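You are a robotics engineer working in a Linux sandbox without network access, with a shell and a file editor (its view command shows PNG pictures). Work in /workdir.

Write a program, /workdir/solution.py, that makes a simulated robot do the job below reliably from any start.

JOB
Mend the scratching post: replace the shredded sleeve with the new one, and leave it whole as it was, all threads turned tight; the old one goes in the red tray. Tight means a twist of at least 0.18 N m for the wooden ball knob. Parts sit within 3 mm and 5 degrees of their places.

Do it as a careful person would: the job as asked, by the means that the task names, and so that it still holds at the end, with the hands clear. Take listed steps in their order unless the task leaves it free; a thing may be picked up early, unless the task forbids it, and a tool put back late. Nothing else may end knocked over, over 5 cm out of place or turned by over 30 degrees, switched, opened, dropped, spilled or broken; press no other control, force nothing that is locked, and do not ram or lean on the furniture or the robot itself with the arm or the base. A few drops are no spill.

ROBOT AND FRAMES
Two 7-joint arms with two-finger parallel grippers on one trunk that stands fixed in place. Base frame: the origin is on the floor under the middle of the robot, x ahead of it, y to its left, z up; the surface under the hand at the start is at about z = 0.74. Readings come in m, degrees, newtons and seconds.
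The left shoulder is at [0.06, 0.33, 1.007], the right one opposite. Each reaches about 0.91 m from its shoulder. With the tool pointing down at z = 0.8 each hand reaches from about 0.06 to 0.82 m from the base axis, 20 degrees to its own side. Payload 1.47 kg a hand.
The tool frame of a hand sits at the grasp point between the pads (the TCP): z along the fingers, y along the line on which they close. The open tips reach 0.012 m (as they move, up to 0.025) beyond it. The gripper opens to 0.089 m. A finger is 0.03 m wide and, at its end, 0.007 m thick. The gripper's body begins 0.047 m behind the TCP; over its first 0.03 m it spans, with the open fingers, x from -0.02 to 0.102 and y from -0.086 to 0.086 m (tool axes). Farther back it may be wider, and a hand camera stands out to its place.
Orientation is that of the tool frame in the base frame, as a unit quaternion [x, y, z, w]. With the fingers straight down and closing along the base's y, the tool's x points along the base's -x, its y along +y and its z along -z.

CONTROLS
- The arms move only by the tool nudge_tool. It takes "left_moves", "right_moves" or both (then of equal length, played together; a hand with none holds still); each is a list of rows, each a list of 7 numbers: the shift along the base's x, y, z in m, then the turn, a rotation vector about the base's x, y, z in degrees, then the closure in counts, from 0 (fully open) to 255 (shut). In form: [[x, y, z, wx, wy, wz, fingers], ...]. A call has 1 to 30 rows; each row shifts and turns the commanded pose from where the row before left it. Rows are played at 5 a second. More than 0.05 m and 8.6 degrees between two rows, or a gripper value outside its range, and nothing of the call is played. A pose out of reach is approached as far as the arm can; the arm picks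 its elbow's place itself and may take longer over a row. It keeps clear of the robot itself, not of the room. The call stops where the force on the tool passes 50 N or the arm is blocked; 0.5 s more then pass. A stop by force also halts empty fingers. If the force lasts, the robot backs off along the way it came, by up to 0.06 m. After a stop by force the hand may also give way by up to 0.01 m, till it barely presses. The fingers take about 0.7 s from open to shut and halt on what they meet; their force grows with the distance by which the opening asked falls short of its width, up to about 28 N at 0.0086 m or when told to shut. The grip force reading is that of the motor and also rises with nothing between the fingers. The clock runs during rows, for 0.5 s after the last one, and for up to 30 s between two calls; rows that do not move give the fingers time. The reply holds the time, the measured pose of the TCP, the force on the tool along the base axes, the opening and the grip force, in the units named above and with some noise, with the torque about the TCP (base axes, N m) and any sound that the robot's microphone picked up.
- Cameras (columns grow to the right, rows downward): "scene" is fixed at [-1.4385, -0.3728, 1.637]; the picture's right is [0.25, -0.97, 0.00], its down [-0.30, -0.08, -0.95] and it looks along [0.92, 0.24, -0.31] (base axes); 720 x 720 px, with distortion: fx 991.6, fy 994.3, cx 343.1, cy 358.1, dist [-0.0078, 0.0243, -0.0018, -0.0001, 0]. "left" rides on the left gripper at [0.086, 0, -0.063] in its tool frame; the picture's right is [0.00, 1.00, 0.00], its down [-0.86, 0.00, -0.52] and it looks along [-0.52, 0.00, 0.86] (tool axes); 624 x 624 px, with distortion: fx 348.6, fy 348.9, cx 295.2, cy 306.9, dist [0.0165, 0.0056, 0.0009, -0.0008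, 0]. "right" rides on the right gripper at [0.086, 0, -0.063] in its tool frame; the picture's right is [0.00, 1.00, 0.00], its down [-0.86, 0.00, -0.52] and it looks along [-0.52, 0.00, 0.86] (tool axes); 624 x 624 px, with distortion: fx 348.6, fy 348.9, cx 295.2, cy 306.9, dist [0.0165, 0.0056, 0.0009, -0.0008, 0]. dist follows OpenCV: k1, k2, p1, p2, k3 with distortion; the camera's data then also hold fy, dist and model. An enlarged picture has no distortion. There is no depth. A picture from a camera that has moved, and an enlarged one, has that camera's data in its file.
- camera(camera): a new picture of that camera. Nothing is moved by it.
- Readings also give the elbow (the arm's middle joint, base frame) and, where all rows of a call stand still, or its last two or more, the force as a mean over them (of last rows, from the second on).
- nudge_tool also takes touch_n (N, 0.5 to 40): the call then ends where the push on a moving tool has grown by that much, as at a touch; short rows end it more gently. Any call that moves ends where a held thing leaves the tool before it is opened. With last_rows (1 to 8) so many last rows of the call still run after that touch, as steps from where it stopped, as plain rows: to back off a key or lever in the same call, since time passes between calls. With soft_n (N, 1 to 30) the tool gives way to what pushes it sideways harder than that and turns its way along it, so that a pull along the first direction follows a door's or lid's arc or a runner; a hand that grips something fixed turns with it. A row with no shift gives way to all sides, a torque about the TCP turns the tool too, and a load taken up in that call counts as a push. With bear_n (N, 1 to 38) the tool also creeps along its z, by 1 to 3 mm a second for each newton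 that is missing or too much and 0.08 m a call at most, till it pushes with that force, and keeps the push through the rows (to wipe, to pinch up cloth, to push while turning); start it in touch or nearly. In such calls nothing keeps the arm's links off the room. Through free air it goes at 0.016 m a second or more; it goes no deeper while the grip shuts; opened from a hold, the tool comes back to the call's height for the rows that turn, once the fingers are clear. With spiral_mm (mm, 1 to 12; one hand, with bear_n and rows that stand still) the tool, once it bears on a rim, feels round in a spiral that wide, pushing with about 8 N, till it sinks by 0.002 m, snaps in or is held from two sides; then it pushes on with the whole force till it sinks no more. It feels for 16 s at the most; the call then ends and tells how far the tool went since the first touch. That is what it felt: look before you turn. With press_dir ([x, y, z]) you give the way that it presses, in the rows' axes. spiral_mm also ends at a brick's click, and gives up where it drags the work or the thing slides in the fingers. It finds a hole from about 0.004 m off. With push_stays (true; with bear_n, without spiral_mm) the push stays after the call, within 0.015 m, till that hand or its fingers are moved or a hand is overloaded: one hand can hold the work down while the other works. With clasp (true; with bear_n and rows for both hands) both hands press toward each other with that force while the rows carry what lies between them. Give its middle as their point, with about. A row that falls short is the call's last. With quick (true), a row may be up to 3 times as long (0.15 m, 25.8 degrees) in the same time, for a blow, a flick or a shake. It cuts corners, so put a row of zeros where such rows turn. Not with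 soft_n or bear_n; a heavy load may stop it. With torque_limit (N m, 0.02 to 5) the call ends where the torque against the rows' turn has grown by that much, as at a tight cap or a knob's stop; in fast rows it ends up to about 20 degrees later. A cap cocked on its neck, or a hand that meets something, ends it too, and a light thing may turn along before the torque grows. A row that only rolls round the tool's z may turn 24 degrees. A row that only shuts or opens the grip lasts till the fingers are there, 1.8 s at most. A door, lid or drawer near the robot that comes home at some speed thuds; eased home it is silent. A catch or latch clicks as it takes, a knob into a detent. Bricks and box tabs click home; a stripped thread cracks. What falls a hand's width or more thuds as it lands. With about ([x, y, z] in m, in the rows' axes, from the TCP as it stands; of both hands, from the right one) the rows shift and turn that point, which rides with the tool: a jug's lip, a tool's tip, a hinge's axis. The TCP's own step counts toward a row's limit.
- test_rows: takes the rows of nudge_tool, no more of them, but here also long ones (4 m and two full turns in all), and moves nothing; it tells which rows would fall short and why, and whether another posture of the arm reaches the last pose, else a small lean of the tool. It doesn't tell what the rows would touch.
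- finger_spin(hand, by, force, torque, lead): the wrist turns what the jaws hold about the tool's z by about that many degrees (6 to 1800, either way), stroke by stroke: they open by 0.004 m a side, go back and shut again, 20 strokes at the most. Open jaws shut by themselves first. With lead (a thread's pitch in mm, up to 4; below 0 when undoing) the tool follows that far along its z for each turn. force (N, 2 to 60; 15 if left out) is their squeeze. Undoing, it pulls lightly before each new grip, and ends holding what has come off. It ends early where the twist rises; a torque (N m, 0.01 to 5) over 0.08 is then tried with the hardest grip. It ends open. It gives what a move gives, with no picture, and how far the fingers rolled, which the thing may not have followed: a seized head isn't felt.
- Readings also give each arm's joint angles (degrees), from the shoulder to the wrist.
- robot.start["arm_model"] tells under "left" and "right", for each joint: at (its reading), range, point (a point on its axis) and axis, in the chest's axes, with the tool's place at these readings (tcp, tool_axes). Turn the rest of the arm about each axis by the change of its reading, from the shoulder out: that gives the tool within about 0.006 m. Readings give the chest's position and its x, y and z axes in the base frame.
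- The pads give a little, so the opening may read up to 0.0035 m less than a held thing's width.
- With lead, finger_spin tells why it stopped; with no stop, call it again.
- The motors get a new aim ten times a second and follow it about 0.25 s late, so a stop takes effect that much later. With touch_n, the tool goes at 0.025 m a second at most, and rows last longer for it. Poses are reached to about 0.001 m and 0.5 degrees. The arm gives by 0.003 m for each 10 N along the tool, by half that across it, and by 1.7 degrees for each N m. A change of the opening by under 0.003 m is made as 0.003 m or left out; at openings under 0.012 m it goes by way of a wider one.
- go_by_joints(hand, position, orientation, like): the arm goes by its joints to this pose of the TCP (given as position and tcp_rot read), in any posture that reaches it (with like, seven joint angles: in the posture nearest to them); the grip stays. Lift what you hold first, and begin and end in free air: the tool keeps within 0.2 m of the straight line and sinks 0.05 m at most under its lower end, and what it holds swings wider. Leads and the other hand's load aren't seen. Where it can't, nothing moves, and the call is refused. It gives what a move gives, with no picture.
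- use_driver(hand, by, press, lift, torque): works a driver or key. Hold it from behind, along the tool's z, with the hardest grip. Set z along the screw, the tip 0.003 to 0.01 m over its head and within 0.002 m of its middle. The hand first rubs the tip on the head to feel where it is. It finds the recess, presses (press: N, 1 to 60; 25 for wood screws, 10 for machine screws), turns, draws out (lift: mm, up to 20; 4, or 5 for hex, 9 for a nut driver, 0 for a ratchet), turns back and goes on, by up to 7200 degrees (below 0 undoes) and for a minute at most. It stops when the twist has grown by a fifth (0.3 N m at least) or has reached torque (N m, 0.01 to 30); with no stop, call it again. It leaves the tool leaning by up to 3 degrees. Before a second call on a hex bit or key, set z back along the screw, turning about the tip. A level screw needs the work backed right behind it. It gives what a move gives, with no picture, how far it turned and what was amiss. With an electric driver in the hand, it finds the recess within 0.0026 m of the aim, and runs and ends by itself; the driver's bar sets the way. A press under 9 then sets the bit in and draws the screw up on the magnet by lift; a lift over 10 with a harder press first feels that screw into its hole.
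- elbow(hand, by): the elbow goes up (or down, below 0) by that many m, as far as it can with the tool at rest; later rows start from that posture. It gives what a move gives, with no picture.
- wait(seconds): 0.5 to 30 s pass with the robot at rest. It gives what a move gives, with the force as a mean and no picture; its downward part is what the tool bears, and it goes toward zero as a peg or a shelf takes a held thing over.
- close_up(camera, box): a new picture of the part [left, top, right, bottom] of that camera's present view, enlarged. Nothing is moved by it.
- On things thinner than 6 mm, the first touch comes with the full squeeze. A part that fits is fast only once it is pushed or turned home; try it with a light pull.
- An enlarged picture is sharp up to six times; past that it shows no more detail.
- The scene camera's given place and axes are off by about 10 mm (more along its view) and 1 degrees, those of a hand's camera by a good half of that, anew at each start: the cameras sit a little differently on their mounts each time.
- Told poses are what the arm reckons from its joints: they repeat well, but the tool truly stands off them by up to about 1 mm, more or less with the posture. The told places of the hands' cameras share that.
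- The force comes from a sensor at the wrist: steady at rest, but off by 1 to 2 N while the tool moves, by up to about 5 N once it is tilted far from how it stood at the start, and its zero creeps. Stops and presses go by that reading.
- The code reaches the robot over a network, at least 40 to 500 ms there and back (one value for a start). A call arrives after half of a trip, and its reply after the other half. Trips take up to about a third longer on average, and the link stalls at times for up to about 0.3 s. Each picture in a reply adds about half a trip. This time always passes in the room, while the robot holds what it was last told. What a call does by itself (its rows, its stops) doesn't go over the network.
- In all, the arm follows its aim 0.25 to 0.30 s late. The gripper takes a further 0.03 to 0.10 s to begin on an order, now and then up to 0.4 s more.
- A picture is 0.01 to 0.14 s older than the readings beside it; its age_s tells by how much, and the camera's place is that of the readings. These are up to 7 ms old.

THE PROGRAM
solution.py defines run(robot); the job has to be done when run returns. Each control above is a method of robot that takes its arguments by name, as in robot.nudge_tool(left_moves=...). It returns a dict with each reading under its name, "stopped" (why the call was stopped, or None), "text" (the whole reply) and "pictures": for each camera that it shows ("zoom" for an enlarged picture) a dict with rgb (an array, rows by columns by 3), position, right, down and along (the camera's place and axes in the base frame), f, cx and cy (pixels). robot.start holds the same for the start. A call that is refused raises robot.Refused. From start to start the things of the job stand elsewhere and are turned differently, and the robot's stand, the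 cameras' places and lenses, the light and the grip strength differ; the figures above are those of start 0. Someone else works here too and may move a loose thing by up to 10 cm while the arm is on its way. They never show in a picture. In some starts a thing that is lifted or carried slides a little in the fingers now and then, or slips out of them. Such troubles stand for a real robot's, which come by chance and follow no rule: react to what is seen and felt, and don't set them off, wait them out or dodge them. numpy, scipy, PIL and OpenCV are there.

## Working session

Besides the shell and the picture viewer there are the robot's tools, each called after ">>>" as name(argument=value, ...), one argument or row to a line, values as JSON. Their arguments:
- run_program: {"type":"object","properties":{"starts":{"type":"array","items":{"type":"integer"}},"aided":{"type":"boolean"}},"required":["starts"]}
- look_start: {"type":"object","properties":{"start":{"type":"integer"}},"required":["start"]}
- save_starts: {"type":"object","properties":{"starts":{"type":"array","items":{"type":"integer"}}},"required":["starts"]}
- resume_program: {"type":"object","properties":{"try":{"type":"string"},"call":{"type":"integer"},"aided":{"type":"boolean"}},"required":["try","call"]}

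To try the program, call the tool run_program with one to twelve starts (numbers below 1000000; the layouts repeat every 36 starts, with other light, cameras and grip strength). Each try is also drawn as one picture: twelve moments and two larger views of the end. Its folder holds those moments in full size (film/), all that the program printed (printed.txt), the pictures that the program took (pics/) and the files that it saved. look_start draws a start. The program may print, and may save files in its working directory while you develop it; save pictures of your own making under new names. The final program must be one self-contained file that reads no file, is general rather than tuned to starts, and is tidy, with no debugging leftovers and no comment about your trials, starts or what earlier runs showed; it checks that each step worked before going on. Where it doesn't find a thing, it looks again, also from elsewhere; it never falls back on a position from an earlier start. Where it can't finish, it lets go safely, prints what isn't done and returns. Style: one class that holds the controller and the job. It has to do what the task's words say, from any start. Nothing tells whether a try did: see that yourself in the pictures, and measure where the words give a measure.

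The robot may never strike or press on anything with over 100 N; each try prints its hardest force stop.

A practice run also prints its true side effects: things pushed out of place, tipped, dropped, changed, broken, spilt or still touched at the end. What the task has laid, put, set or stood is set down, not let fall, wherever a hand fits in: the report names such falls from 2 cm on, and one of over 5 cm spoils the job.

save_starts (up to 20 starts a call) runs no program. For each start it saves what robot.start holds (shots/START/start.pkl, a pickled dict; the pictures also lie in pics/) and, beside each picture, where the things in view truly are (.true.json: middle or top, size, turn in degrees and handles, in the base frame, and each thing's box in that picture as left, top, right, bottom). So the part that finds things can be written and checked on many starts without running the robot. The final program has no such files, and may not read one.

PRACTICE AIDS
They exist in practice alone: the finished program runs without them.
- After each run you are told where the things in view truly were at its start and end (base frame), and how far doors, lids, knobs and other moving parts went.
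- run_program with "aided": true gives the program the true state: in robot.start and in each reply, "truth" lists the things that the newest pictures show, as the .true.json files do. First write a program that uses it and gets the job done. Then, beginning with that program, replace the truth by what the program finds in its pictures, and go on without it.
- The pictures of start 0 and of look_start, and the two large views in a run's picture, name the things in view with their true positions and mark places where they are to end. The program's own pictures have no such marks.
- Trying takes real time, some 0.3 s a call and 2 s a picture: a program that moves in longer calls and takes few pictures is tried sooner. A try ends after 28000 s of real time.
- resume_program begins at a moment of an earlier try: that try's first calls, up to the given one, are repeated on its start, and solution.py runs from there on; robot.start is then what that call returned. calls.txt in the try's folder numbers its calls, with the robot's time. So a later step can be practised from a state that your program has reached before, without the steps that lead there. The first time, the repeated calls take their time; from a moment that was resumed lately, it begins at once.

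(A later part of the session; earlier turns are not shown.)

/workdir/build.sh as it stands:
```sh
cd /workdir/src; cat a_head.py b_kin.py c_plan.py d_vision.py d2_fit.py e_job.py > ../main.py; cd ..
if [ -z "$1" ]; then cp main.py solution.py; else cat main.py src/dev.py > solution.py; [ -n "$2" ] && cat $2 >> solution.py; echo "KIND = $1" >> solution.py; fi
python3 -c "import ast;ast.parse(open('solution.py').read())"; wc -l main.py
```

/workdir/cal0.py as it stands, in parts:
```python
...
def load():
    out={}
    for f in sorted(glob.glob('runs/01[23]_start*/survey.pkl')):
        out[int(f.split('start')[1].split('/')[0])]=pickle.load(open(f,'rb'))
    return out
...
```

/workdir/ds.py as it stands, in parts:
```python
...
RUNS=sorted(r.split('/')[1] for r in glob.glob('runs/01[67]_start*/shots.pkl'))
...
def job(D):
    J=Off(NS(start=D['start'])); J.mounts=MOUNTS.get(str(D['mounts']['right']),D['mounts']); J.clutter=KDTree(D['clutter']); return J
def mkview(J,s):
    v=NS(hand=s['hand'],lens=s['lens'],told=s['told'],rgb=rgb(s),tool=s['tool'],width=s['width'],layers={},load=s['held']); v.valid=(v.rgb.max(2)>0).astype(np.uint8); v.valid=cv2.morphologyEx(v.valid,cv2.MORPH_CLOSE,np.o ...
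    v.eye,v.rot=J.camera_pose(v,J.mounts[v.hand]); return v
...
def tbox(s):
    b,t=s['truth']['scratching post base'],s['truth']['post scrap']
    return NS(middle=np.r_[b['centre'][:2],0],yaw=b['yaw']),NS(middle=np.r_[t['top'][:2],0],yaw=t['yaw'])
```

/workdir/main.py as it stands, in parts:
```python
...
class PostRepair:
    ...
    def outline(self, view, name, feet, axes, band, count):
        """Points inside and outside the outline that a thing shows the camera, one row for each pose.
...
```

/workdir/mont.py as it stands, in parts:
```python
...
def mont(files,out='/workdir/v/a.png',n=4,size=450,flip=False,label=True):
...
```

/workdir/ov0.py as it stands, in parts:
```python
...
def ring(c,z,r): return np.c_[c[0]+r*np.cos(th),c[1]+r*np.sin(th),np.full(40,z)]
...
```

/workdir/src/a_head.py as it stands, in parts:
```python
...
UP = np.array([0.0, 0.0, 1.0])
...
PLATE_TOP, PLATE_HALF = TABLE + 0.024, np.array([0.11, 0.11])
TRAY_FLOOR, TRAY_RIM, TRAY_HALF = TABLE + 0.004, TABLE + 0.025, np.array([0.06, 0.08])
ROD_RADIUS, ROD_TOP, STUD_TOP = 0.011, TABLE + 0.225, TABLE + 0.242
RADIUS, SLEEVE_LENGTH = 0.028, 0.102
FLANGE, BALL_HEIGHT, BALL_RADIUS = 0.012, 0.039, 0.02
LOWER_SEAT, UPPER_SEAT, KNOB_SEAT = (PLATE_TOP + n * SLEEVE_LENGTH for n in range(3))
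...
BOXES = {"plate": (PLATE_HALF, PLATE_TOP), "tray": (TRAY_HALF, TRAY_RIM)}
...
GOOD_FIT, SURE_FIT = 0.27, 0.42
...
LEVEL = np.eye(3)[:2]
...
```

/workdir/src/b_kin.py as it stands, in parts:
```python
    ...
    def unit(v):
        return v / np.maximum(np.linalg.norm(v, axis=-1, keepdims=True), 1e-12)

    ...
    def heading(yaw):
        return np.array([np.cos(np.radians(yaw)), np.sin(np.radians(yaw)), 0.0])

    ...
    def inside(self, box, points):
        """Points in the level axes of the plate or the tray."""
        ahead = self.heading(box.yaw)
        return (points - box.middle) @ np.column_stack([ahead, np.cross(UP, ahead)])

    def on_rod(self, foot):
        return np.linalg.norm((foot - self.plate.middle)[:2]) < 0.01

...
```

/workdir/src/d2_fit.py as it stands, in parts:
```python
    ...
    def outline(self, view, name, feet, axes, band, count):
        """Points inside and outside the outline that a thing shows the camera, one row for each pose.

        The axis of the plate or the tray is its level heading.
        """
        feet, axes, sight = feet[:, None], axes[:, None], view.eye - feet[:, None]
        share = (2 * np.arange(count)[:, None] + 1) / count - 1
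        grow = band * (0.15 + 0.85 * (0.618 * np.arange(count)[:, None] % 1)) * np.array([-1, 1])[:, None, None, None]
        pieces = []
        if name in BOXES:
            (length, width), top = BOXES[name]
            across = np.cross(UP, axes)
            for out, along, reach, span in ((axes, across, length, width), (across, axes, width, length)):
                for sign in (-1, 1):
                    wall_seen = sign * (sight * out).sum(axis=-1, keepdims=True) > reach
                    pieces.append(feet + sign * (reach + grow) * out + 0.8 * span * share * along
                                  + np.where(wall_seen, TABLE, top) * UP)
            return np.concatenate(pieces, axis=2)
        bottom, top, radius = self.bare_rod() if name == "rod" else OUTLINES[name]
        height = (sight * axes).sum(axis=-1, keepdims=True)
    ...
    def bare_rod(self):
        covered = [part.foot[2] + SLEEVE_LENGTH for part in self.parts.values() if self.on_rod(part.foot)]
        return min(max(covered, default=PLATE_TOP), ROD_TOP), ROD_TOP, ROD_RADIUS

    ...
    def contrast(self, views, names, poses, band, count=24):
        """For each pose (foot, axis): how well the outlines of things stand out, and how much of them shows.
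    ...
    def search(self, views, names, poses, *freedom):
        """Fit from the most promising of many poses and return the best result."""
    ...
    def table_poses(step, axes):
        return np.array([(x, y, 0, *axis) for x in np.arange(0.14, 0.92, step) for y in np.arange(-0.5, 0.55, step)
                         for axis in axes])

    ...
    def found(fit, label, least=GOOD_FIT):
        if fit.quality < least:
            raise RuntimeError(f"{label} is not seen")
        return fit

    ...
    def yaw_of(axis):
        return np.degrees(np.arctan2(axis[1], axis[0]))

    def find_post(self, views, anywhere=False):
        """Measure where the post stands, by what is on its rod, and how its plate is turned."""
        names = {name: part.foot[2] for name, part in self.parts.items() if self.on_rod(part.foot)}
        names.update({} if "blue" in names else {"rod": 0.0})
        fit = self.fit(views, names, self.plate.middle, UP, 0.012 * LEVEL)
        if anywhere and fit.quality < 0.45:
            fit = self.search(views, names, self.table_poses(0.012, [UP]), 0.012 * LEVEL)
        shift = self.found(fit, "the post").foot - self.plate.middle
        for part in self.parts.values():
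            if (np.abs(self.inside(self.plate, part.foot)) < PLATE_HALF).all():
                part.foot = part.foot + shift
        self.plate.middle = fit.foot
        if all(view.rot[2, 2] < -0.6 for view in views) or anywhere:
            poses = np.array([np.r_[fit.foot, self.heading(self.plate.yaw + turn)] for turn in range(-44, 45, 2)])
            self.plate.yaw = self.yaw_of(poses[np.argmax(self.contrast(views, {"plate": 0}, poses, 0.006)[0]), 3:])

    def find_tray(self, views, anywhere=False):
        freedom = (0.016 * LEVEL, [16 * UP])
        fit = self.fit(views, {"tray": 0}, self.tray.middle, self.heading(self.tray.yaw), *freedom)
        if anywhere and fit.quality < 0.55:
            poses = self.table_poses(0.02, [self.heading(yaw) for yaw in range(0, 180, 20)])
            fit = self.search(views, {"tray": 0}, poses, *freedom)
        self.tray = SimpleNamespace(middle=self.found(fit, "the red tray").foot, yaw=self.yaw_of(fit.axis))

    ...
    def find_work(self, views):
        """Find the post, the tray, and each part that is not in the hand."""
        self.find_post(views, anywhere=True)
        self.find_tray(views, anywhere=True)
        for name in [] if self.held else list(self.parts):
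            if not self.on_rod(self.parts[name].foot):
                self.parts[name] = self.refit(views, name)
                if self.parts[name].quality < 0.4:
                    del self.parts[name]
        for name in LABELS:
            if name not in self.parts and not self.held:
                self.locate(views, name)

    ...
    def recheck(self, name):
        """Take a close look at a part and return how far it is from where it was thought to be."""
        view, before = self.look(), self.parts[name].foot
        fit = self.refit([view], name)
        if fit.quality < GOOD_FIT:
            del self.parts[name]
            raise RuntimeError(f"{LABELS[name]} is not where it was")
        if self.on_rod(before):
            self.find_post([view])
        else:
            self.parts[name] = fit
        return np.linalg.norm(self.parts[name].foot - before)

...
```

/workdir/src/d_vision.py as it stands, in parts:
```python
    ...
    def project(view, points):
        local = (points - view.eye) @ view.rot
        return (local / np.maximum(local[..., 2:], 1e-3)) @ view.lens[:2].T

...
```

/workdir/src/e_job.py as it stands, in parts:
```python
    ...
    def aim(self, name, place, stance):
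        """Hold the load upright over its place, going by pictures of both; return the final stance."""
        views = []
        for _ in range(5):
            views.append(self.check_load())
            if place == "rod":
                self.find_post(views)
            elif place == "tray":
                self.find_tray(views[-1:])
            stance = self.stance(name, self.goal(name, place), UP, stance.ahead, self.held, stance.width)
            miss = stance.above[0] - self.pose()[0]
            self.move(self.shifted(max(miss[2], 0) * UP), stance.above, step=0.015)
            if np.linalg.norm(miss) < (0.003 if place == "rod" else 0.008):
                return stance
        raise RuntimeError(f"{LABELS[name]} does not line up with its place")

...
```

```bash
cd /workdir; for s in 0 31; do grep -A0 " V " runs/020_start$s/log.txt | head -8 | cut -c1-330; done; for s in 12 23; do echo == $s; grep -n "finger\|bear_n\|V load\|wait" runs/020_start$s/log.txt | head -14 | cut -c1-260; done
```

```text
   V post #10 10 err [0.3 0.4] yaw 0.0 old+blue+knob:0.00 old+blue+knob:0.53 old+blue+knob:0.14 old+blue+knob:0.18 old+blue+knob:0.11
   V tray #10 10 err [-0.3 0.4] yaw 0.1 tray:0.00 tray:0.80 tray:0.80 tray:0.49 tray:0.23
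   V work [('old', 'err [0.3 0.4 0.0] tilt 0.0/0'), ('blue', 'err [0.3 0.4 0.0] tilt 0.0/0'), ('knob', 'err [0.3 0.4 0.5] tilt 0.0/0'), ('new', 'err [0.4 0.3 0.0] tilt 0.0/0')] new:0.00 new:0.79 new:0.21 new:0.21 new:0.22 new:0.32 new:0.31 new:0.23 new:0.29 cpu 19
--
   V post #11 1 err [0.3 0.4] yaw 0.0 knob:0.62 old+blue+knob:0.23
   V recheck #11 knob moved -1000.0 err [0.3 0.4 0.5] tilt 0.0/0 
--
   V post #19 8 err [0.5 0.5] yaw 0.0 old+blue+knob:0.52
   V post #10 10 err [-1.0 0.1] yaw 0.0 old+blue+knob:0.00 old+blue+knob:0.49 old+blue+knob:0.14 old+blue+knob:0.19 old+blue+knob:0.17
   V tray #10 10 err [-1.5 -1.1] yaw 0.1 tray:0.00 tray:0.72 tray:0.72 tray:0.18 tray:0.19
   V work [('old', 'err [-1.0 0.1 0.0] tilt 0.0/0'), ('blue', 'err [-1.0 0.1 0.0] tilt 0.0/0'), ('knob', 'err [-1.0 0.1 0.5] tilt 0.0/0'), ('new', 'err [-1.7 -0.9 0.0] tilt 0.0/0')] new:0.02 new:0.76 new:0.10 new:0.24 new:0.15 new:0.35 new:0.35 new:0.25 new:0.29 cpu 19
--
   V post #11 1 err [-1.0 0.1] yaw 0.0 knob:0.54 old+blue+knob:0.20
   V recheck #11 knob moved -1000.0 err [-1.0 0.1 0.5] tilt 0.0/0 
--
   V post #19 8 err [-0.9 0.1] yaw 0.0 old+blue+knob:0.50
== 12
37:   181.0 l finger {'by': -1800} p[0.5353, 0.2609, 1.0117] F[-0.4, 0.1, 0.2] w0.0572 q[2, 0, 6, 109, 0, 70, 148]  fingers rolled: -870.0 | strokes: 6
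38:   245.4 l finger {'by': -1194.0} p[0.5344, 0.2618, 1.015] F[-0.1, -0.5, 0.4] w0.0572 q[4, 0, 5, 109, 0, 71, 148]  fingers rolled: -720.0 | strokes: 5
39:   293.5 l finger {'by': -474.0} p[0.5348, 0.2616, 1.017] F[-0.5, -0.3, 0.1] w0.0572 q[4, 0, 4, 109, -1, 71, 82]  fingers rolled: -474.0 | strokes: 4
44:   303.7 l nudge_8 {'bear_n': 5, 'press_dir': [0, 0, 1]} p[0.5351, 0.262, 1.016] F[-1.0, 0.0, -3.6] w0.0389 q[4, 0, 4, 108, 0, 71, 62]  
45:   305.0 l wait {'seconds': 0.5} p[0.5351, 0.262, 1.016] F[-0.9, -0.2, -3.0] w0.0389 q[4, 0, 4, 108, 0, 71, 62]  
50:   V load #15 knob shift [-1.0 0.4 -1.1] err [-0.5 0.3 -1.1] tilt 0.5/1 knob:0.65 knob:0.65
110:   V load #28 knob shift [-1.9 1.2 -1.3] err [1.0 0.1 -2.0] tilt 1.8/2 knob:0.55 knob:0.56
112:   424.6 l wait {'seconds': 0.5} p[0.4434, 0.1809, 0.837] F[-0.4, -0.3, 0.2] w0.0389 q[21, 0, 0, 142, 1, 36, -20]  stops so far: 1, the hardest at 60 N
114:   V load #29 knob shift [-1.6 1.1 -0.0] err [0.3 0.2 -1.5] tilt 2.0/3 knob:0.59 knob:0.59
132:   V load #33 knob shift [-0.6 0.7 -0.3] err [0.4 -0.4 -2.6] tilt 1.0/2 knob:0.63 knob:0.63
134:   466.6 l wait {'seconds': 0.5} p[0.4659, 0.1758, 0.8378] F[-0.8, 0.5, 0.0] w0.0389 q[22, 2, -2, 139, 5, 34, -34]  stops so far: 1, the hardest at 60 N
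== 23
22:   161.6 r finger {'by': -1800} p[0.6546, -0.0212, 1.0136] F[0.3, -0.3, 0.0] w0.0573 q[19, 51, 25, 36, -19, 95, -158]  fingers rolled: -880.0 | strokes: 6
23:   226.1 r finger {'by': -1184.0} p[0.6556, -0.0207, 1.016] F[0.2, 0.2, 0.2] w0.0573 q[24, 55, 14, 26, -11, 100, -77]  fingers rolled: -633.0 | strokes: 5
24:   297.1 r finger {'by': -551.0} p[0.6554, -0.0206, 1.0181] F[0.9, 0.0, 0.3] w0.0573 q[27, 56, 0, 23, 0, 101, 101]  fingers rolled: -516.0 | strokes: 7
25:   303.8 r finger {'by': -35.0} p[0.6553, -0.0207, 1.0184] F[0.5, 0.0, -0.2] w0.0573 q[27, 56, 3, 23, -2, 101, 74]  fingers rolled: -35.0 | strokes: 2
31:   316.4 r nudge_8 {'bear_n': 5, 'press_dir': [0, 0, 1]} p[0.6562, -0.0203, 1.0165] F[-0.9, -3.2, -0.3] w0.0386 q[25, 55, 9, 25, -8, 100, -65]  
32:   317.8 r wait {'seconds': 0.5} p[0.6563, -0.0208, 1.0164] F[0.3, -3.2, -0.2] w0.0386 q[25, 54, 10, 28, -8, 98, -65]  
37:   V load #13 knob shift [-1.7 -0.9 -0.4] err [0.2 -1.0 -0.4] tilt 0.7/1 knob:0.64 knob:0.65
89:   V load #27 knob shift [-4.5 10.5 0.1] err [0.2 -1.5 -1.0] tilt 17.9/17 knob:0.50 knob:0.59
91:   440.3 r wait {'seconds': 0.5} p[0.4914, -0.1603, 0.8369] F[0.9, 0.6, -0.6] w0.0382 q[24, 11, 3, 127, -23, 46, -45]  stops so far: 1, the hardest at 81 N
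114:   V load #33 knob shift [-2.5 1.0 0.3] err [-1.6 0.1 -1.1] tilt 4.7/7 knob:0.58 knob:0.60
116:   487.6 r wait {'seconds': 0.5} p[0.4499, -0.2109, 0.8366] F[0.8, 0.1, -0.6] w0.0378 q[23, 8, -5, 129, -1, 55, 28]  stops so far: 1, the hardest at 81 N
138:   V load #38 knob shift [-2.1 1.8 1.2] err [-1.3 1.5 -1.3] tilt 6.5/9 knob:0.54 knob:0.56
140:   533.4 r wait {'seconds': 0.5} p[0.4985, -0.1386, 0.8359] F[0.5, -0.4, -0.6] w0.0374 q[16, 17, 8, 117, -3, 54, 66]  stops so far: 1, the hardest at 81 N
162:   V load #43 knob shift [0.0 -0.0 -0.2] err [-1.7 1.7 -2.3] tilt 0.5/4 knob:0.55 knob:0.56
```

```bash
cd /workdir; ls -la runs/020_start43 | head; grep " V \|^P\|^T\|bear_n\|finger" runs/020_start43/log.txt | cut -c1-230
```

```text
total 29440
drwxr-xr-x  2 agent agent     4096 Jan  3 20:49 .
drwxr-xr-x 76 agent agent     4096 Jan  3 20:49 ..
-rw-r--r--  1 agent agent     4853 Jan  1  1970 calls.txt
-rw-r--r--  1 agent agent  1076537 Jan  1  1970 film.png
-rw-r--r--  1 agent agent    21933 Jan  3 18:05 log.txt
-rw-r--r--  1 agent agent       51 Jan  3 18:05 printed.txt
-rw-r--r--  1 agent agent 28951069 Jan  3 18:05 shots.pkl
-rw-r--r--  1 agent agent    67166 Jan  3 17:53 solution.py
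   V post #10 10 err [-0.4 0.7] yaw 1.0 old+blue+knob:0.00 old+blue+knob:0.44 old+blue+knob:0.14 old+blue+knob:0.20 old+blue+knob:0.11
   V tray #10 10 err [-0.0 -0.7] yaw 0.5 tray:0.00 tray:0.81 tray:0.81 tray:0.21 tray:0.35
   V work [('old', 'err [-0.4 0.7 0.0] tilt 0.0/0'), ('blue', 'err [-0.4 0.7 0.0] tilt 0.0/0'), ('knob', 'err [-0.4 0.7 0.5] tilt 0.0/0'), ('new', 'err [0.1 -0.4 0.0] tilt 0.0/0')] new:0.04 new:0.77 new:0.25 new:0.20 new:0.15 new:
PLAN right 0.0 0.0 {'knob': 3, 'blue': 1} clutter 4069
PICK knob
   V post #11 1 err [0.1 0.3] yaw 1.0 knob:0.55 old+blue+knob:0.29
   V recheck #11 knob moved 0.6 err [0.1 0.3 0.5] tilt 0.0/0 
   V post #12 1 err [-0.1 -0.1] yaw 1.0 knob:0.61 old+blue+knob:0.43
   V recheck #12 knob moved 0.4 err [-0.1 -0.1 0.5] tilt 0.0/0 
   149.9 r finger {'by': -1800} p[0.6199, -0.1482, 1.0139] F[0.0, 0.2, 0.0] w0.0573 q[-2, 25, 27, 78, -12, 80, -155]  fingers rolled: -880.0 | strokes: 6
   214.2 r finger {'by': -1184.0} p[0.6197, -0.1482, 1.0175] F[0.0, 0.2, 0.2] w0.0573 q[-4, 25, 29, 79, -12, 79, -155]  fingers rolled: -720.0 | strokes: 5
   263.5 r finger {'by': -464.0} p[0.6194, -0.1481, 1.0202] F[-0.1, -0.2, 0.1] w0.0573 q[4, 24, 18, 78, -7, 80, -83]  fingers rolled: -464.0 | strokes: 4
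   272.7 r nudge_8 {'bear_n': 5, 'press_dir': [0, 0, 1]} p[0.6195, -0.1479, 1.0174] F[-1.1, -0.5, -4.0] w0.0389 q[6, 23, 16, 79, -6, 79, -62]  
   282.4 r nudge_8 {'bear_n': 5, 'press_dir': [0, 0, 1]} p[0.6196, -0.1486, 1.0212] F[-0.4, 0.1, 0.5] w0.0391 q[6, 23, 16, 79, -6, 78, -62]  
   V load #13 knob shift [-0.6 -0.1 -1.3] err [0.7 -0.6 -1.4] tilt 1.5/0 knob:0.55 knob:0.55
PUT knob corner
   V load #14 knob shift [-0.1 0.1 0.3] err [0.8 0.5 -0.6] tilt 0.2/2 knob:0.56 knob:0.56
   V recheck #15 knob moved 0.2 err [0.4 0.8 0.5] tilt 0.0/0 knob:0.62
PICK blue
   V post #16 1 err [1.0 -0.1] yaw 1.0 blue:0.86 old+blue:0.58
   V recheck #16 blue moved 0.1 err [1.0 -0.1 0.0] tilt 0.0/0 
   V post #17 1 err [0.0 0.2] yaw 1.0 blue:0.90 old+blue:0.63
   V recheck #17 blue moved 1.0 err [0.0 0.2 0.0] tilt 0.0/0 
   V load #18 blue shift [-0.4 0.3 0.1] err [0.1 0.7 -0.1] tilt 0.4/0 blue:0.87 blue:0.88
PUT blue corner
   V load #19 blue shift [0.0 -0.2 -0.2] err [-0.3 -0.4 -0.1] tilt 0.1/1 blue:0.88 blue:0.88
   V recheck #20 blue moved 0.5 err [0.1 0.8 0.0] tilt 0.0/0 blue:0.86
PICK old
   V post #21 1 err [0.7 1.9] yaw 1.0 old:0.63 old+rod:0.61
   V recheck #21 old moved 1.8 err [0.7 1.9 0.0] tilt 0.0/0 
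   V post #22 1 err [-0.0 -0.2] yaw 1.0 old:0.71 old+rod:0.60
   V recheck #22 old moved 2.3 err [-0.0 -0.2 0.0] tilt 0.0/0 
   V load #23 old shift [-0.2 -0.0 -1.4] err [-0.0 2.3 -1.9] tilt 0.1/0 old:0.84 old:0.82
PUT old tray
   V load #24 old shift [0.8 -2.2 0.5] err [-0.5 1.3 -0.5] tilt 1.7/0 old:0.71 old:0.71
   V tray #24 1 err [-0.3 -2.2] yaw 1.6 tray:0.83
   V recheck #25 old moved 1.9 err [-0.1 -1.4 0.0] tilt 0.0/0 old:0.48
PICK new
   V recheck #26 new moved 0.5 err [-0.0 -0.9 0.0] tilt 0.0/0 new:0.74
   V recheck #27 new moved 0.2 err [-0.2 -0.8 0.0] tilt 0.0/0 new:0.74
   V load #28 new shift [-0.1 0.5 0.1] err [0.0 0.3 -0.1] tilt 0.1/0 new:0.74 new:0.75
PUT new rod
   V load #29 new shift [0.1 0.4 -0.0] err [-0.2 -0.1 0.3] tilt 0.4/0 new:0.90 new:0.90
   V post #29 1 err [-3.8 -4.9] yaw 1.0 rod:0.70
   V load #30 new shift [0.2 0.1 -0.5] err [-0.5 0.6 0.4] tilt 0.1/0 new:0.87 new:0.87
   V post #30 2 err [-2.3 -4.2] yaw 1.0 rod:0.60
   V load #31 new shift [-0.0 0.1 0.2] err [-0.2 -0.0 -0.0] tilt 0.1/0 new:0.83 new:0.82
   422.3 r nudge_10 {'bear_n': 8, 'spiral_mm': 5, 'press_dir': [0, 0, -1]} p[0.6168, -0.1543, 0.9546] F[-3.1, 2.4, 0.1] w0.0557 q[0, 12, 5, 116, 65, 48, 71]  the right tool went since the first touch: [0.0012, 0.0023, -0.078]
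   V post #32 1 err [0.7 2.3] yaw 1.0 new:0.75 new+rod:0.68
   V recheck #32 new moved 7.1 err [-0.3 1.3 0.0] tilt 0.0/0 
PICK blue
   V recheck #33 blue moved 2.2 err [0.2 0.6 0.0] tilt 0.0/0 blue:0.86
   V recheck #34 blue moved 0.3 err [-0.0 0.5 0.0] tilt 0.0/0 blue:0.89
   V load #35 blue shift [-0.4 0.5 0.6] err [0.3 0.6 -0.4] tilt 0.1/0 blue:0.89 blue:0.89
PUT blue rod
   V load #36 blue shift [-0.2 0.2 0.1] err [-0.3 -0.0 -0.2] tilt 0.2/0 blue:0.86 blue:0.86
   V post #36 1 err [0.4 -0.2] yaw 1.0 new+rod:0.62
   V load #37 blue shift [-0.1 0.1 0.1] err [-0.1 -0.1 -0.3] tilt 0.2/0 blue:0.86 blue:0.86
   V post #37 2 err [0.3 -0.0] yaw 1.0 new+rod:0.57
   V post #38 1 err [1.0 0.5] yaw 1.0 blue:0.86 new+blue:0.69
   V recheck #38 blue moved 0.9 err [1.0 0.5 0.0] tilt 0.0/0 
PICK knob
   V recheck #39 knob moved 0.6 err [0.6 0.8 0.5] tilt 0.0/0 knob:0.62
   V recheck #40 knob moved 0.3 err [0.6 0.5 0.5] tilt 0.0/0 knob:0.58
   V load #41 knob shift [0.1 -0.1 -1.1] err [0.1 0.4 -1.5] tilt 0.2/0 knob:0.59 knob:0.59
PUT knob rod
   V load #42 knob shift [-1.1 -0.4 0.3] err [-0.6 -0.6 -0.6] tilt 1.4/0 knob:0.63 knob:0.63
   V post #42 1 err [1.0 0.5] yaw 1.0 new+blue:0.26
PRINT Setback: the post is not seen.
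   V post #47 5 err [1.0 1.3] yaw 1.0 new+blue:0.58
   V tray #47 5 err [0.3 -0.6] yaw 0.6 tray:0.79
   V work [('old', 'err [-0.1 -1.4 0.0] tilt 0.0/0'), ('new', 'err [0.0 0.3 0.0] tilt 0.0/0'), ('blue', 'err [1.0 1.3 0.0] tilt 0.0/0')]  cpu 1
PUT knob rod
   V load #48 knob shift [0.4 -1.0 0.8] err [-0.2 -0.5 -0.8] tilt 0.3/3 knob:0.63 knob:0.62
   V post #48 1 err [1.9 1.8] yaw 1.0 new+blue:0.29
   V load #49 knob shift [0.2 0.0 -0.4] err [-0.1 -0.1 -1.4] tilt 0.2/2 knob:0.56 knob:0.56
   V post #49 2 err [1.5 1.5] yaw 1.0 new+blue:0.42
   550.1 r nudge_10 {'bear_n': 8, 'spiral_mm': 5, 'press_dir': [0, 0, -1]} p[0.6172, -0.1477, 1.0161] F[5.0, 2.3, -0.5] w0.0389 q[22, 20, -5, 83, 2, 75, -4] stopped in row 10 (right hand): it sank and bears again, or is held from 
   552.3 r nudge_8 {'bear_n': 5, 'press_dir': [0, 0, -1]} p[0.6198, -0.1488, 1.0148] F[4.2, 0.2, 3.9] w0.0389 q[29, 22, -13, 81, 3, 76, 60]  
   554.8 r nudge_4 {'bear_n': 5, 'press_dir': [0, 0, 1]} p[0.6186, -0.1484, 1.0153] F[3.0, 0.4, -6.8] w0.0389 q[29, 22, -13, 81, 3, 77, 60]  
   V post #50 1 err [1.0 1.1] yaw 0.0 knob:0.58 new+blue+knob:0.33
   V recheck #50 knob moved 1.5 err [1.0 1.1 -0.2] tilt 0.0/0 
TIGHTEN
   V post #51 1 err [0.7 1.1] yaw 0.0 knob:0.55 new+blue+knob:0.35
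   V recheck #51 knob moved 0.3 err [0.7 1.1 -0.2] tilt 0.0/0 
   V post #52 1 err [0.7 1.4] yaw 0.0 knob:0.62 new+blue+knob:0.52
   V recheck #52 knob moved 0.2 err [0.7 1.4 -0.2] tilt 0.0/0 
   639.7 r finger {'by': 1800, 'torque': 0.28} p[0.6194, -0.1483, 1.0139] F[-0.1, 0.0, 0.6] w0.0573 q[31, 23, -17, 80, 6, 78, 165]  fingers rolled: 1070.0 | strokes: 7
   705.7 r finger {'by': 1800, 'torque': 0.28} p[0.6198, -0.1486, 1.0117] F[-0.4, -0.2, 0.5] w0.0573 q[29, 23, -14, 80, 5, 78, 156]  fingers rolled: 890.0 | strokes: 6
   731.0 r finger {'by': 1800, 'torque': 0.28} p[0.6189, -0.148, 1.012] F[0.0, -0.2, 0.5] w0.0573 q[20, 23, -2, 80, 0, 78, 71] the twist at the wrist rose to the torque asked for fingers rolled: 131.0 | strokes: 3
   V post #53 1 err [0.9 1.3] yaw 0.0 knob:0.58 new+blue+knob:0.34
   V recheck #53 knob moved 0.2 err [0.9 1.3 0.5] tilt 0.0/0 
TIGHT 2155.0
PRINT The post is mended.
```

```bash
cd /workdir; sed -n 1,30p runs/020_start12/log.txt | cut -c1-220; du -sh runs shots
```

```text
     2.0 l go_by_  p[0.3602, 0.2193, 1.1795] F[-0.2, 0.8, -0.5] w0.0887 q[20, -22, 0, 102, 1, 104, -160]  
    10.5 l go_by_  p[0.4199, 0.2397, 1.16] F[0.4, 0.3, 0.2] w0.0887 q[12, -18, 2, 103, 1, 95, 123]  
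    11.9 l go_by_  p[0.4199, 0.2398, 1.16] F[0.2, 0.4, 0.3] w0.0887 q[12, -18, 2, 103, 1, 95, 123]  
    15.8 l go_by_  p[0.4468, 0.176, 1.1625] F[0.0, 0.2, 0.0] w0.0887 q[25, -9, -1, 95, -4, 94, 16]  
    15.8 l go_by_  p[0.4468, 0.176, 1.1625] F[0.0, 0.2, 0.0] w0.0887 q[25, -9, -1, 95, -4, 94, 16]  
    18.2 l go_by_  p[0.4555, 0.1392, 1.1621] F[0.0, 0.1, 0.3] w0.0887 q[30, -5, -1, 91, -6, 94, -38]  
    18.2 l go_by_  p[0.4555, 0.1392, 1.1621] F[0.0, 0.1, 0.3] w0.0887 q[30, -5, -1, 91, -6, 94, -38]  
PRINT Setback: it found no way there; nothing moved.
  File "solution.py", line 434, in command
                 ~~~~~~~~~~~~~~~~~~~~~~~~~~~~^^^^^^^^^^^^^

    22.1 l go_by_  p[0.3233, 0.2544, 1.1803] F[0.0, 0.2, 0.3] w0.0887 q[15, -30, 0, 108, 1, 106, -165]  
    30.5 l go_by_  p[0.3833, 0.274, 1.16] F[0.0, -0.1, 0.1] w0.0887 q[9, -26, 1, 110, 0, 96, 119]  
    37.6 l go_by_  p[0.4234, 0.134, 1.1601] F[-0.1, 0.2, -0.3] w0.0887 q[36, -11, -2, 97, -8, 93, -92]  
    44.0 l go_by_  p[0.3, 0.5602, 1.1997] F[0.4, 0.2, 0.0] w0.0887 q[-41, -22, -2, 100, -1, 102, 92]  
    45.7 r go_by_  p[0.3433, -0.1065, 1.1803] F[0.0, 0.1, 0.1] w0.0887 q[38, -19, 0, 100, 0, 98, -157]  
    49.2 r go_by_  p[0.3432, 0.0145, 1.1805] F[0.2, -0.3, 0.2] w0.0887 q[41, 3, 6, 77, 6, 105, -131]  
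    52.8 r go_by_  p[0.3638, 0.1145, 1.1497] F[0.1, -0.4, 0.1] w0.0887 q[44, 20, 7, 61, 12, 102, -102]  
    60.3 r go_by_  p[0.4641, -0.0656, 1.1501] F[0.0, 0.0, -0.2] w0.0887 q[40, 12, -3, 70, -8, 106, 135]  
    64.2 r go_by_  p[0.4132, -0.166, 1.13] F[-0.6, 0.7, 0.0] w0.0887 q[18, -29, -1, 123, 14, 72, 135]  
   V post #12 10 err [0.7 0.3] yaw 0.0 old+blue+knob:0.00 old+blue+knob:0.51 old+blue+knob:0.17 old+blue+knob:0.14 old+blue+knob:0.10
   V tray #12 10 err [0.3 0.9] yaw 0.3 tray:0.00 tray:0.78 tray:0.78 tray:0.35 tray:0.23
   V work [('old', 'err [0.7 0.3 0.0] tilt 0.0/0'), ('blue', 'err [0.7 0.3 0.0] tilt 0.0/0'), ('knob', 'err [0.7 0.3 0.5] tilt 0.0/0'), ('new', 'err [1.0 -0.1 0.0] tilt 0.0/0')] new:0.00 new:0.78 new:0.20 new:0.12 new:0.
PLAN left 0.0 0.0 {'knob': 0, 'blue': 3} clutter 1335
PICK knob
    97.3 r go_by_  p[0.301, -0.5595, 1.2] F[-0.2, 0.1, -0.1] w0.0887 q[-43, -22, 0, 100, 0, 102, 92]  
   102.3 l nudge_20  p[0.4955, 0.2694, 1.0531] F[0.0, 0.1, 0.1] w0.0887 q[-6, -8, 13, 111, 2, 77, -3]  
   103.5 l nudge_2  p[0.4968, 0.2686, 1.055] F[0.0, -0.1, -0.1] w0.0887 q[-6, -8, 13, 110, 2, 77, -4]  
689M	runs
200M	shots
```

```bash
cd /workdir; cat ds.py sh.py ev1v.py; ls runs/*/shots.pkl
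```

```text
import sys,glob,pickle,numpy as np,cv2
from types import SimpleNamespace as NS
from sh import *
exec(open('/workdir/main.py').read())
np.set_printoptions(precision=3,suppress=True,linewidth=190)
NAMES = {"knob": "wooden ball knob", "blue": "blue sleeve", "old": "shredded sleeve", "new": "new sleeve"}
RUNS=sorted(r.split('/')[1] for r in glob.glob('runs/01[67]_start*/shots.pkl'))
import os
MOUNTS={k:v for f in glob.glob('v/mounts*.pkl') for k,v in pickle.load(open(f,'rb')).items()}
class Off(PostRepair):
    def view(self,*a): return None
def job(D):
    J=Off(NS(start=D['start'])); J.mounts=MOUNTS.get(str(D['mounts']['right']),D['mounts']); J.clutter=KDTree(D['clutter']); return J
def mkview(J,s):
    v=NS(hand=s['hand'],lens=s['lens'],told=s['told'],rgb=rgb(s),tool=s['tool'],width=s['width'],layers={},load=s['held']); v.valid=(v.rgb.max(2)>0).astype(np.uint8); v.valid=cv2.morphologyEx(v.valid,cv2.MORPH_CLOSE,np.ones((3,3)))
    v.eye,v.rot=J.camera_pose(v,J.mounts[v.hand]); return v
def tpart(s,n):
    t=s['truth'].get(NAMES[n])
    return t and NS(foot=np.array(t['centre'])-UP*(0.0295 if n=='knob' else 0.051),axis=UP,tilt=t['tilt'])
def tbox(s):
    b,t=s['truth']['scratching post base'],s['truth']['post scrap']
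    return NS(middle=np.r_[b['centre'][:2],0],yaw=b['yaw']),NS(middle=np.r_[t['top'][:2],0],yaw=t['yaw'])
import sys,pickle,numpy as np,cv2
from types import SimpleNamespace
def load(run): return pickle.load(open(f'runs/{run}/shots.pkl','rb'))
def rgb(s): return cv2.imdecode(s['png'],1)
def mont(ims,labels,cols,size,out='v/a.png'):
    T=[]
    for im,l in zip(ims,labels):
        t=cv2.resize(im,(size,size),interpolation=cv2.INTER_AREA).copy(); cv2.putText(t,l,(3,13),0,0.42,(0,0,0),3); cv2.putText(t,l,(3,13),0,0.42,(0,255,0),1); T.append(t)
    while len(T)%cols: T.append(np.zeros_like(T[0]))
    cv2.imwrite(out,np.vstack([np.hstack(T[i:i+cols]) for i in range(0,len(T),cols)])[...,::-1])
if __name__=='__main__':
    D=load(sys.argv[1]); a,b=int(sys.argv[2]),int(sys.argv[3]); S=D['shots'][a:b]
    mont([rgb(s) for s in S],[f"{a+i} {s['stack'][-3]} {s['stack'][-2]}" for i,s in enumerate(S)],6,260); print(len(D['shots']))
from ev1 import *
rows=sum((pickle.load(open(f'v/ev{k}.pkl','rb')) for k in (0,1)),[])
sel=[]
for spec in sys.argv[1:]:
    name,kind,n=spec.split(':'); R=[r for r in rows if r[2]==name and r[3]==kind]; A=np.array([r[4:7] for r in R]); sel+=[R[i] for i in np.argsort(-np.linalg.norm(A-np.median(A,0),axis=1))[:int(n)]]
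ims=[];L=[]
for r in sel:
    D=load(r[0]); J=job(D); s=D['shots'][r[1]]; v=mkview(J,s); im=(255*(v.rgb/255.)**0.7).astype(np.uint8); t=tpart(s,r[2]); im[J.layers(v,r[2])[...,3]==0,0]+=30
    draw(J,v,r[2],t.foot,UP,(0,255,0),im); draw(J,v,r[2],r[-1].foot,r[-1].axis,(255,0,255),im); ims.append(im); L.append(f'{r[0][4:]} {r[1]} {np.round(r[4:10],1)} t{r[10]}')
mont(ims,L,3,480)
runs/016_start0/shots.pkl
runs/016_start12/shots.pkl
runs/016_start23/shots.pkl
runs/016_start33/shots.pkl
runs/017_start12/shots.pkl
runs/017_start23/shots.pkl
runs/017_start31/shots.pkl
runs/017_start37/shots.pkl
runs/017_start39/shots.pkl
runs/017_start40/shots.pkl
runs/017_start43/shots.pkl
runs/017_start50/shots.pkl
runs/017_start54/shots.pkl
runs/017_start58/shots.pkl
runs/017_start61/shots.pkl
runs/017_start64/shots.pkl
runs/020_start23/shots.pkl
runs/020_start43/shots.pkl
runs/020_start50/shots.pkl
```

```bash
cd /workdir; sed -i 's/J=Off(NS(start=D\[.start.\]))/J=Off(NS(start=D["start"],Refused=KeyError))/' ds.py; cat >> ds.py <<'EOF'
def draw(J,v,name,foot,axis,col,im,sc=1):
    P=J.outline(v,name,np.array(foot)[None],np.array(axis)[None],0,24)[0,0]
    for p in J.project(v,P): cv2.circle(im,tuple(np.round(16*((p+.5)*sc-.5)).astype(int)),16,col,-1,cv2.LINE_AA,4)
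def restore(J,s):
    import copy
    J.parts,J.plate,J.tray,J.held,J.hand=copy.deepcopy((s['parts'],s['plate'],s['tray'],s['held'],s['hand']))
EOF
cat > t4.py <<'EOF'
from ds import *
D=load('020_start43'); J=job(D); ims=[];L=[]
for i in (29,30,36,37,42,49):
    s=D['shots'][i-1]; restore(J,s); v=mkview(J,s); im=(255*(v.rgb/255.)**0.8).astype(np.uint8); P,T=tbox(s)
    names={n:p.foot[2] for n,p in J.parts.items() if J.on_rod(p.foot)}; names.update({} if 'blue' in names else {'rod':0})
    for n,h in names.items(): draw(J,v,n,P.middle+h*UP,UP,(0,255,0),im)
    ims.append(im); L.append(str(i))
mont(ims,L,3,624)
EOF
OMP_NUM_THREADS=1 python3 t4.py
```

```text
(no output)
```

View /workdir/v/a.png

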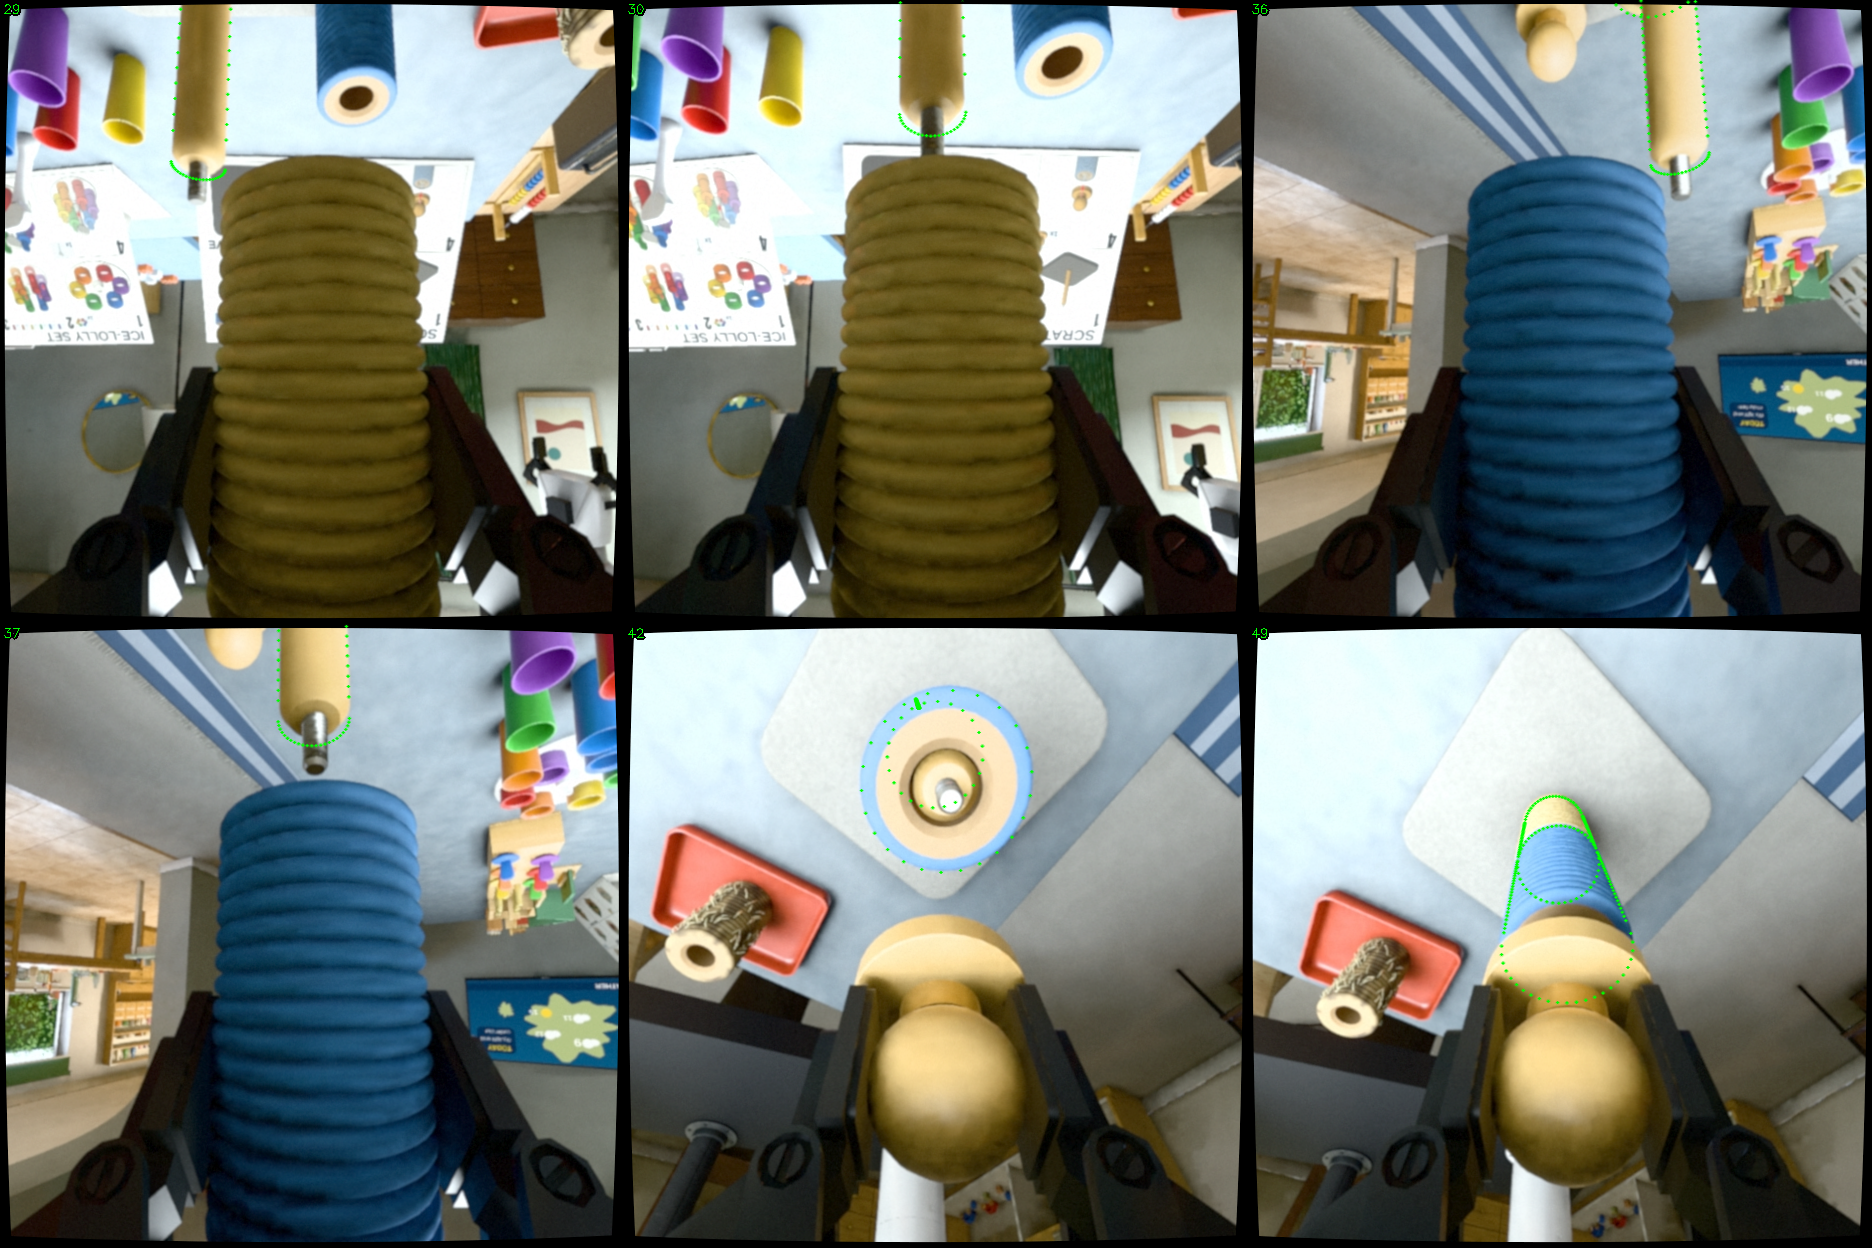

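```bash
cd /workdir; cat > sub.py <<'EOF'
def sub(f,a,b,n=1):
    f='/workdir/src/'+f; s=open(f).read(); assert s.count(a)>=1,(f,a); open(f,'w').write(s.replace(a,b,n))
def between(f,a,b,new):
    f='/workdir/src/'+f; s=open(f).read(); i=s.index(a); j=s.index(b,i); open(f,'w').write(s[:i]+new+s[j:])
EOF
python3 - <<'EOF'
from sub import *
between('d2_fit.py','    def find_post(','    def find_tray(','''    def move_post(self, foot):
        """Take note of where the post stands; what is on its plate goes along."""
        shift = (foot - self.plate.middle) * [1, 1, 0]
        for part in self.parts.values():
            if (np.abs(self.inside(self.plate, part.foot)) < PLATE_HALF).all():
                part.foot = part.foot + shift
        self.plate.middle = self.plate.middle + shift

    def post_outlines(self):
        names = {name: part.foot[2] for name, part in self.parts.items() if self.on_rod(part.foot)}
        return names if "blue" in names else {"rod": 0.0, **names}

    def find_post(self, views):
        """Find where the post stands, by what is on its rod, and how its plate is turned."""
        fit = self.fit(views, self.post_outlines(), self.plate.middle, UP, 0.012 * LEVEL)
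        if fit.quality < SURE_FIT:
            fit = self.search(views, self.post_outlines(), self.table_poses(0.012, [UP]), 0.012 * LEVEL)
        self.move_post(self.found(fit, "the post").foot)
        poses = np.array([np.r_[fit.foot, self.heading(self.plate.yaw + turn)] for turn in range(-44, 45, 2)])
        self.plate.yaw = self.yaw_of(poses[np.argmax(self.contrast(views, {"plate": 0}, poses, 0.006)[0]), 3:])

    def find_rod(self, views):
        """Measure the rod's place from close by; inside the blue sleeve, it goes by that sleeve's core."""
        names = self.post_outlines()
        fit = self.fit(views, names if "rod" in names else {"core": KNOB_SEAT}, self.plate.middle, UP, 0.012 * LEVEL)
        self.move_post(self.found(fit, "the rod").foot)

''')
sub('d2_fit.py','''            self.find_post([view])
        else:''','''            self.move_post(fit.foot)
        else:''')
sub('d2_fit.py','self.find_post(views, anywhere=True)','self.find_post(views)')
sub('e_job.py','self.find_post(views)','self.find_rod(views)')
sub('d2_fit.py','''        pieces = []
        if name in BOXES:''','''        pieces = []
        if name == "core":
            return feet + (CORE_RADIUS + grow) * self.ring(UP, count)
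        if name in BOXES:''')
sub('d2_fit.py','''min(max(covered, default=PLATE_TOP), ROD_TOP), ROD_TOP, ROD_RADIUS''','''min(max(covered, default=PLATE_TOP), ROD_TOP), ROD_TOP - ROD_CHAMFER, ROD_RADIUS''')
sub('a_head.py','ROD_RADIUS, ROD_TOP, STUD_TOP = 0.011, ','ROD_RADIUS, ROD_CHAMFER, ROD_TOP, STUD_TOP = 0.011, 0.005, ')
sub('a_head.py','RADIUS, SLEEVE_LENGTH = 0.028, 0.102','RADIUS, CORE_RADIUS, SLEEVE_LENGTH = 0.028, 0.0225, 0.102')
EOF
bash build.sh Dev
cat > t5.py <<'EOF'
from ds import *
import ds
items=[]
for r in RUNS+['020_start43']:
    D=load(r); J=job(D); S=D['shots']
    for n in ('new','blue','knob'):
        idx=[i for i,s in enumerate(S) if s['held'] and s['held'].name==n and 'put' in s['stack'] and s['tool'][0][2]>1.0 and 'look_around' not in s['stack']]
        if len(idx)>=2: items.append((r,n,J,[S[i] for i in idx[:2]],[mkview(J,S[i]) for i in idx[:2]]))
def ev(n,nv):
    out=[]
    for r,m,J,ss,vs in items:
        if m!=n: continue
        restore(J,ss[0]); P,T=tbox(ss[0]); J.move_post(P.middle+[0.002,-0.002,0]); names=J.post_outlines()
        f=J.fit(vs[:nv],names if 'rod' in names else {'core':KNOB_SEAT},J.plate.middle,UP,0.012*LEVEL)
        R=vs[0].tool[1]; a=J.unit(-R[:,0]*[1,1,0]); e=(f.foot-P.middle)*1000; out.append((e@a,e@R[:,1],f.quality))
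    out=np.array(out); return f'{n} {nv} n={len(out)} mean {out.mean(0)} sd {out.std(0)} maxerr {np.hypot(*out.T[:2]).max():.1f} minq {out[:,2].min():.2f}'
for c in (0.003,0.004,0.005,0.006):
    ds.ROD_CHAMFER=c
    for n in ('new','blue'):
        for nv in (1,2): print(c,ev(n,nv))
for c in (0.0215,0.022,0.0225,0.023):
    ds.CORE_RADIUS=c
    for nv in (1,2): print(c,ev('knob',nv))
EOF
OMP_NUM_THREADS=1 python3 t5.py
```

```text
1150 main.py
0.003 new 1 n=13 mean [-2.092  0.797  0.736] sd [3.111 1.213 0.059] maxerr 8.1 minq 0.59
0.003 new 2 n=13 mean [-1.523  0.1    0.677] sd [0.786 0.586 0.045] maxerr 2.7 minq 0.58
0.003 blue 1 n=12 mean [-0.829  0.026  0.687] sd [1.413 0.618 0.039] maxerr 4.3 minq 0.62
0.003 blue 2 n=12 mean [-0.537  0.117  0.687] sd [0.926 0.346 0.037] maxerr 2.1 minq 0.62
0.004 new 1 n=13 mean [-1.455  0.414  0.747] sd [1.414 0.763 0.059] maxerr 4.3 minq 0.60
0.004 new 2 n=13 mean [-0.704  0.04   0.701] sd [0.918 0.544 0.044] maxerr 2.1 minq 0.62
0.004 blue 1 n=12 mean [-0.248  0.216  0.699] sd [1.2   0.457 0.033] maxerr 2.8 minq 0.64
0.004 blue 2 n=12 mean [-0.299  0.137  0.71 ] sd [0.981 0.395 0.031] maxerr 1.9 minq 0.65
0.005 new 1 n=13 mean [-0.002  0.446  0.751] sd [1.799 0.521 0.055] maxerr 4.8 minq 0.61
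0.005 new 2 n=13 mean [0.182 0.02  0.716] sd [0.76  0.498 0.045] maxerr 2.2 minq 0.63
0.005 blue 1 n=12 mean [0.306 0.258 0.709] sd [1.241 0.582 0.032] maxerr 2.0 minq 0.66
0.005 blue 2 n=12 mean [0.265 0.142 0.723] sd [0.96  0.481 0.027] maxerr 1.9 minq 0.67
0.006 new 1 n=13 mean [0.668 0.078 0.757] sd [1.219 0.461 0.048] maxerr 2.8 minq 0.65
0.006 new 2 n=13 mean [ 1.053 -0.045  0.719] sd [0.962 0.571 0.042] maxerr 2.8 minq 0.64
0.006 blue 1 n=12 mean [0.954 0.195 0.712] sd [0.953 0.71  0.031] maxerr 2.3 minq 0.66
0.006 blue 2 n=12 mean [0.736 0.194 0.727] sd [0.85  0.468 0.027] maxerr 2.3 minq 0.68
0.0215 knob 1 n=12 mean [-1.318  0.022  0.848] sd [0.57  0.568 0.131] maxerr 2.3 minq 0.42
0.0215 knob 2 n=12 mean [-1.424 -0.001  0.824] sd [0.571 0.578 0.13 ] maxerr 2.4 minq 0.40
0.022 knob 1 n=12 mean [-1.182  0.046  0.88 ] sd [0.563 0.491 0.143] maxerr 2.2 minq 0.41
0.022 knob 2 n=12 mean [-1.154  0.033  0.853] sd [0.573 0.487 0.141] maxerr 2.2 minq 0.39
0.0225 knob 1 n=12 mean [-1.215  0.075  0.798] sd [0.634 0.483 0.151] maxerr 2.4 minq 0.31
0.0225 knob 2 n=12 mean [-0.714  0.098  0.777] sd [0.627 0.519 0.145] maxerr 1.8 minq 0.31
0.023 knob 1 n=12 mean [-1.75   0.488  0.625] sd [0.741 0.83  0.132] maxerr 3.5 minq 0.24
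0.023 knob 2 n=12 mean [0.027 0.108 0.626] sd [0.607 0.649 0.119] maxerr 1.6 minq 0.25
```

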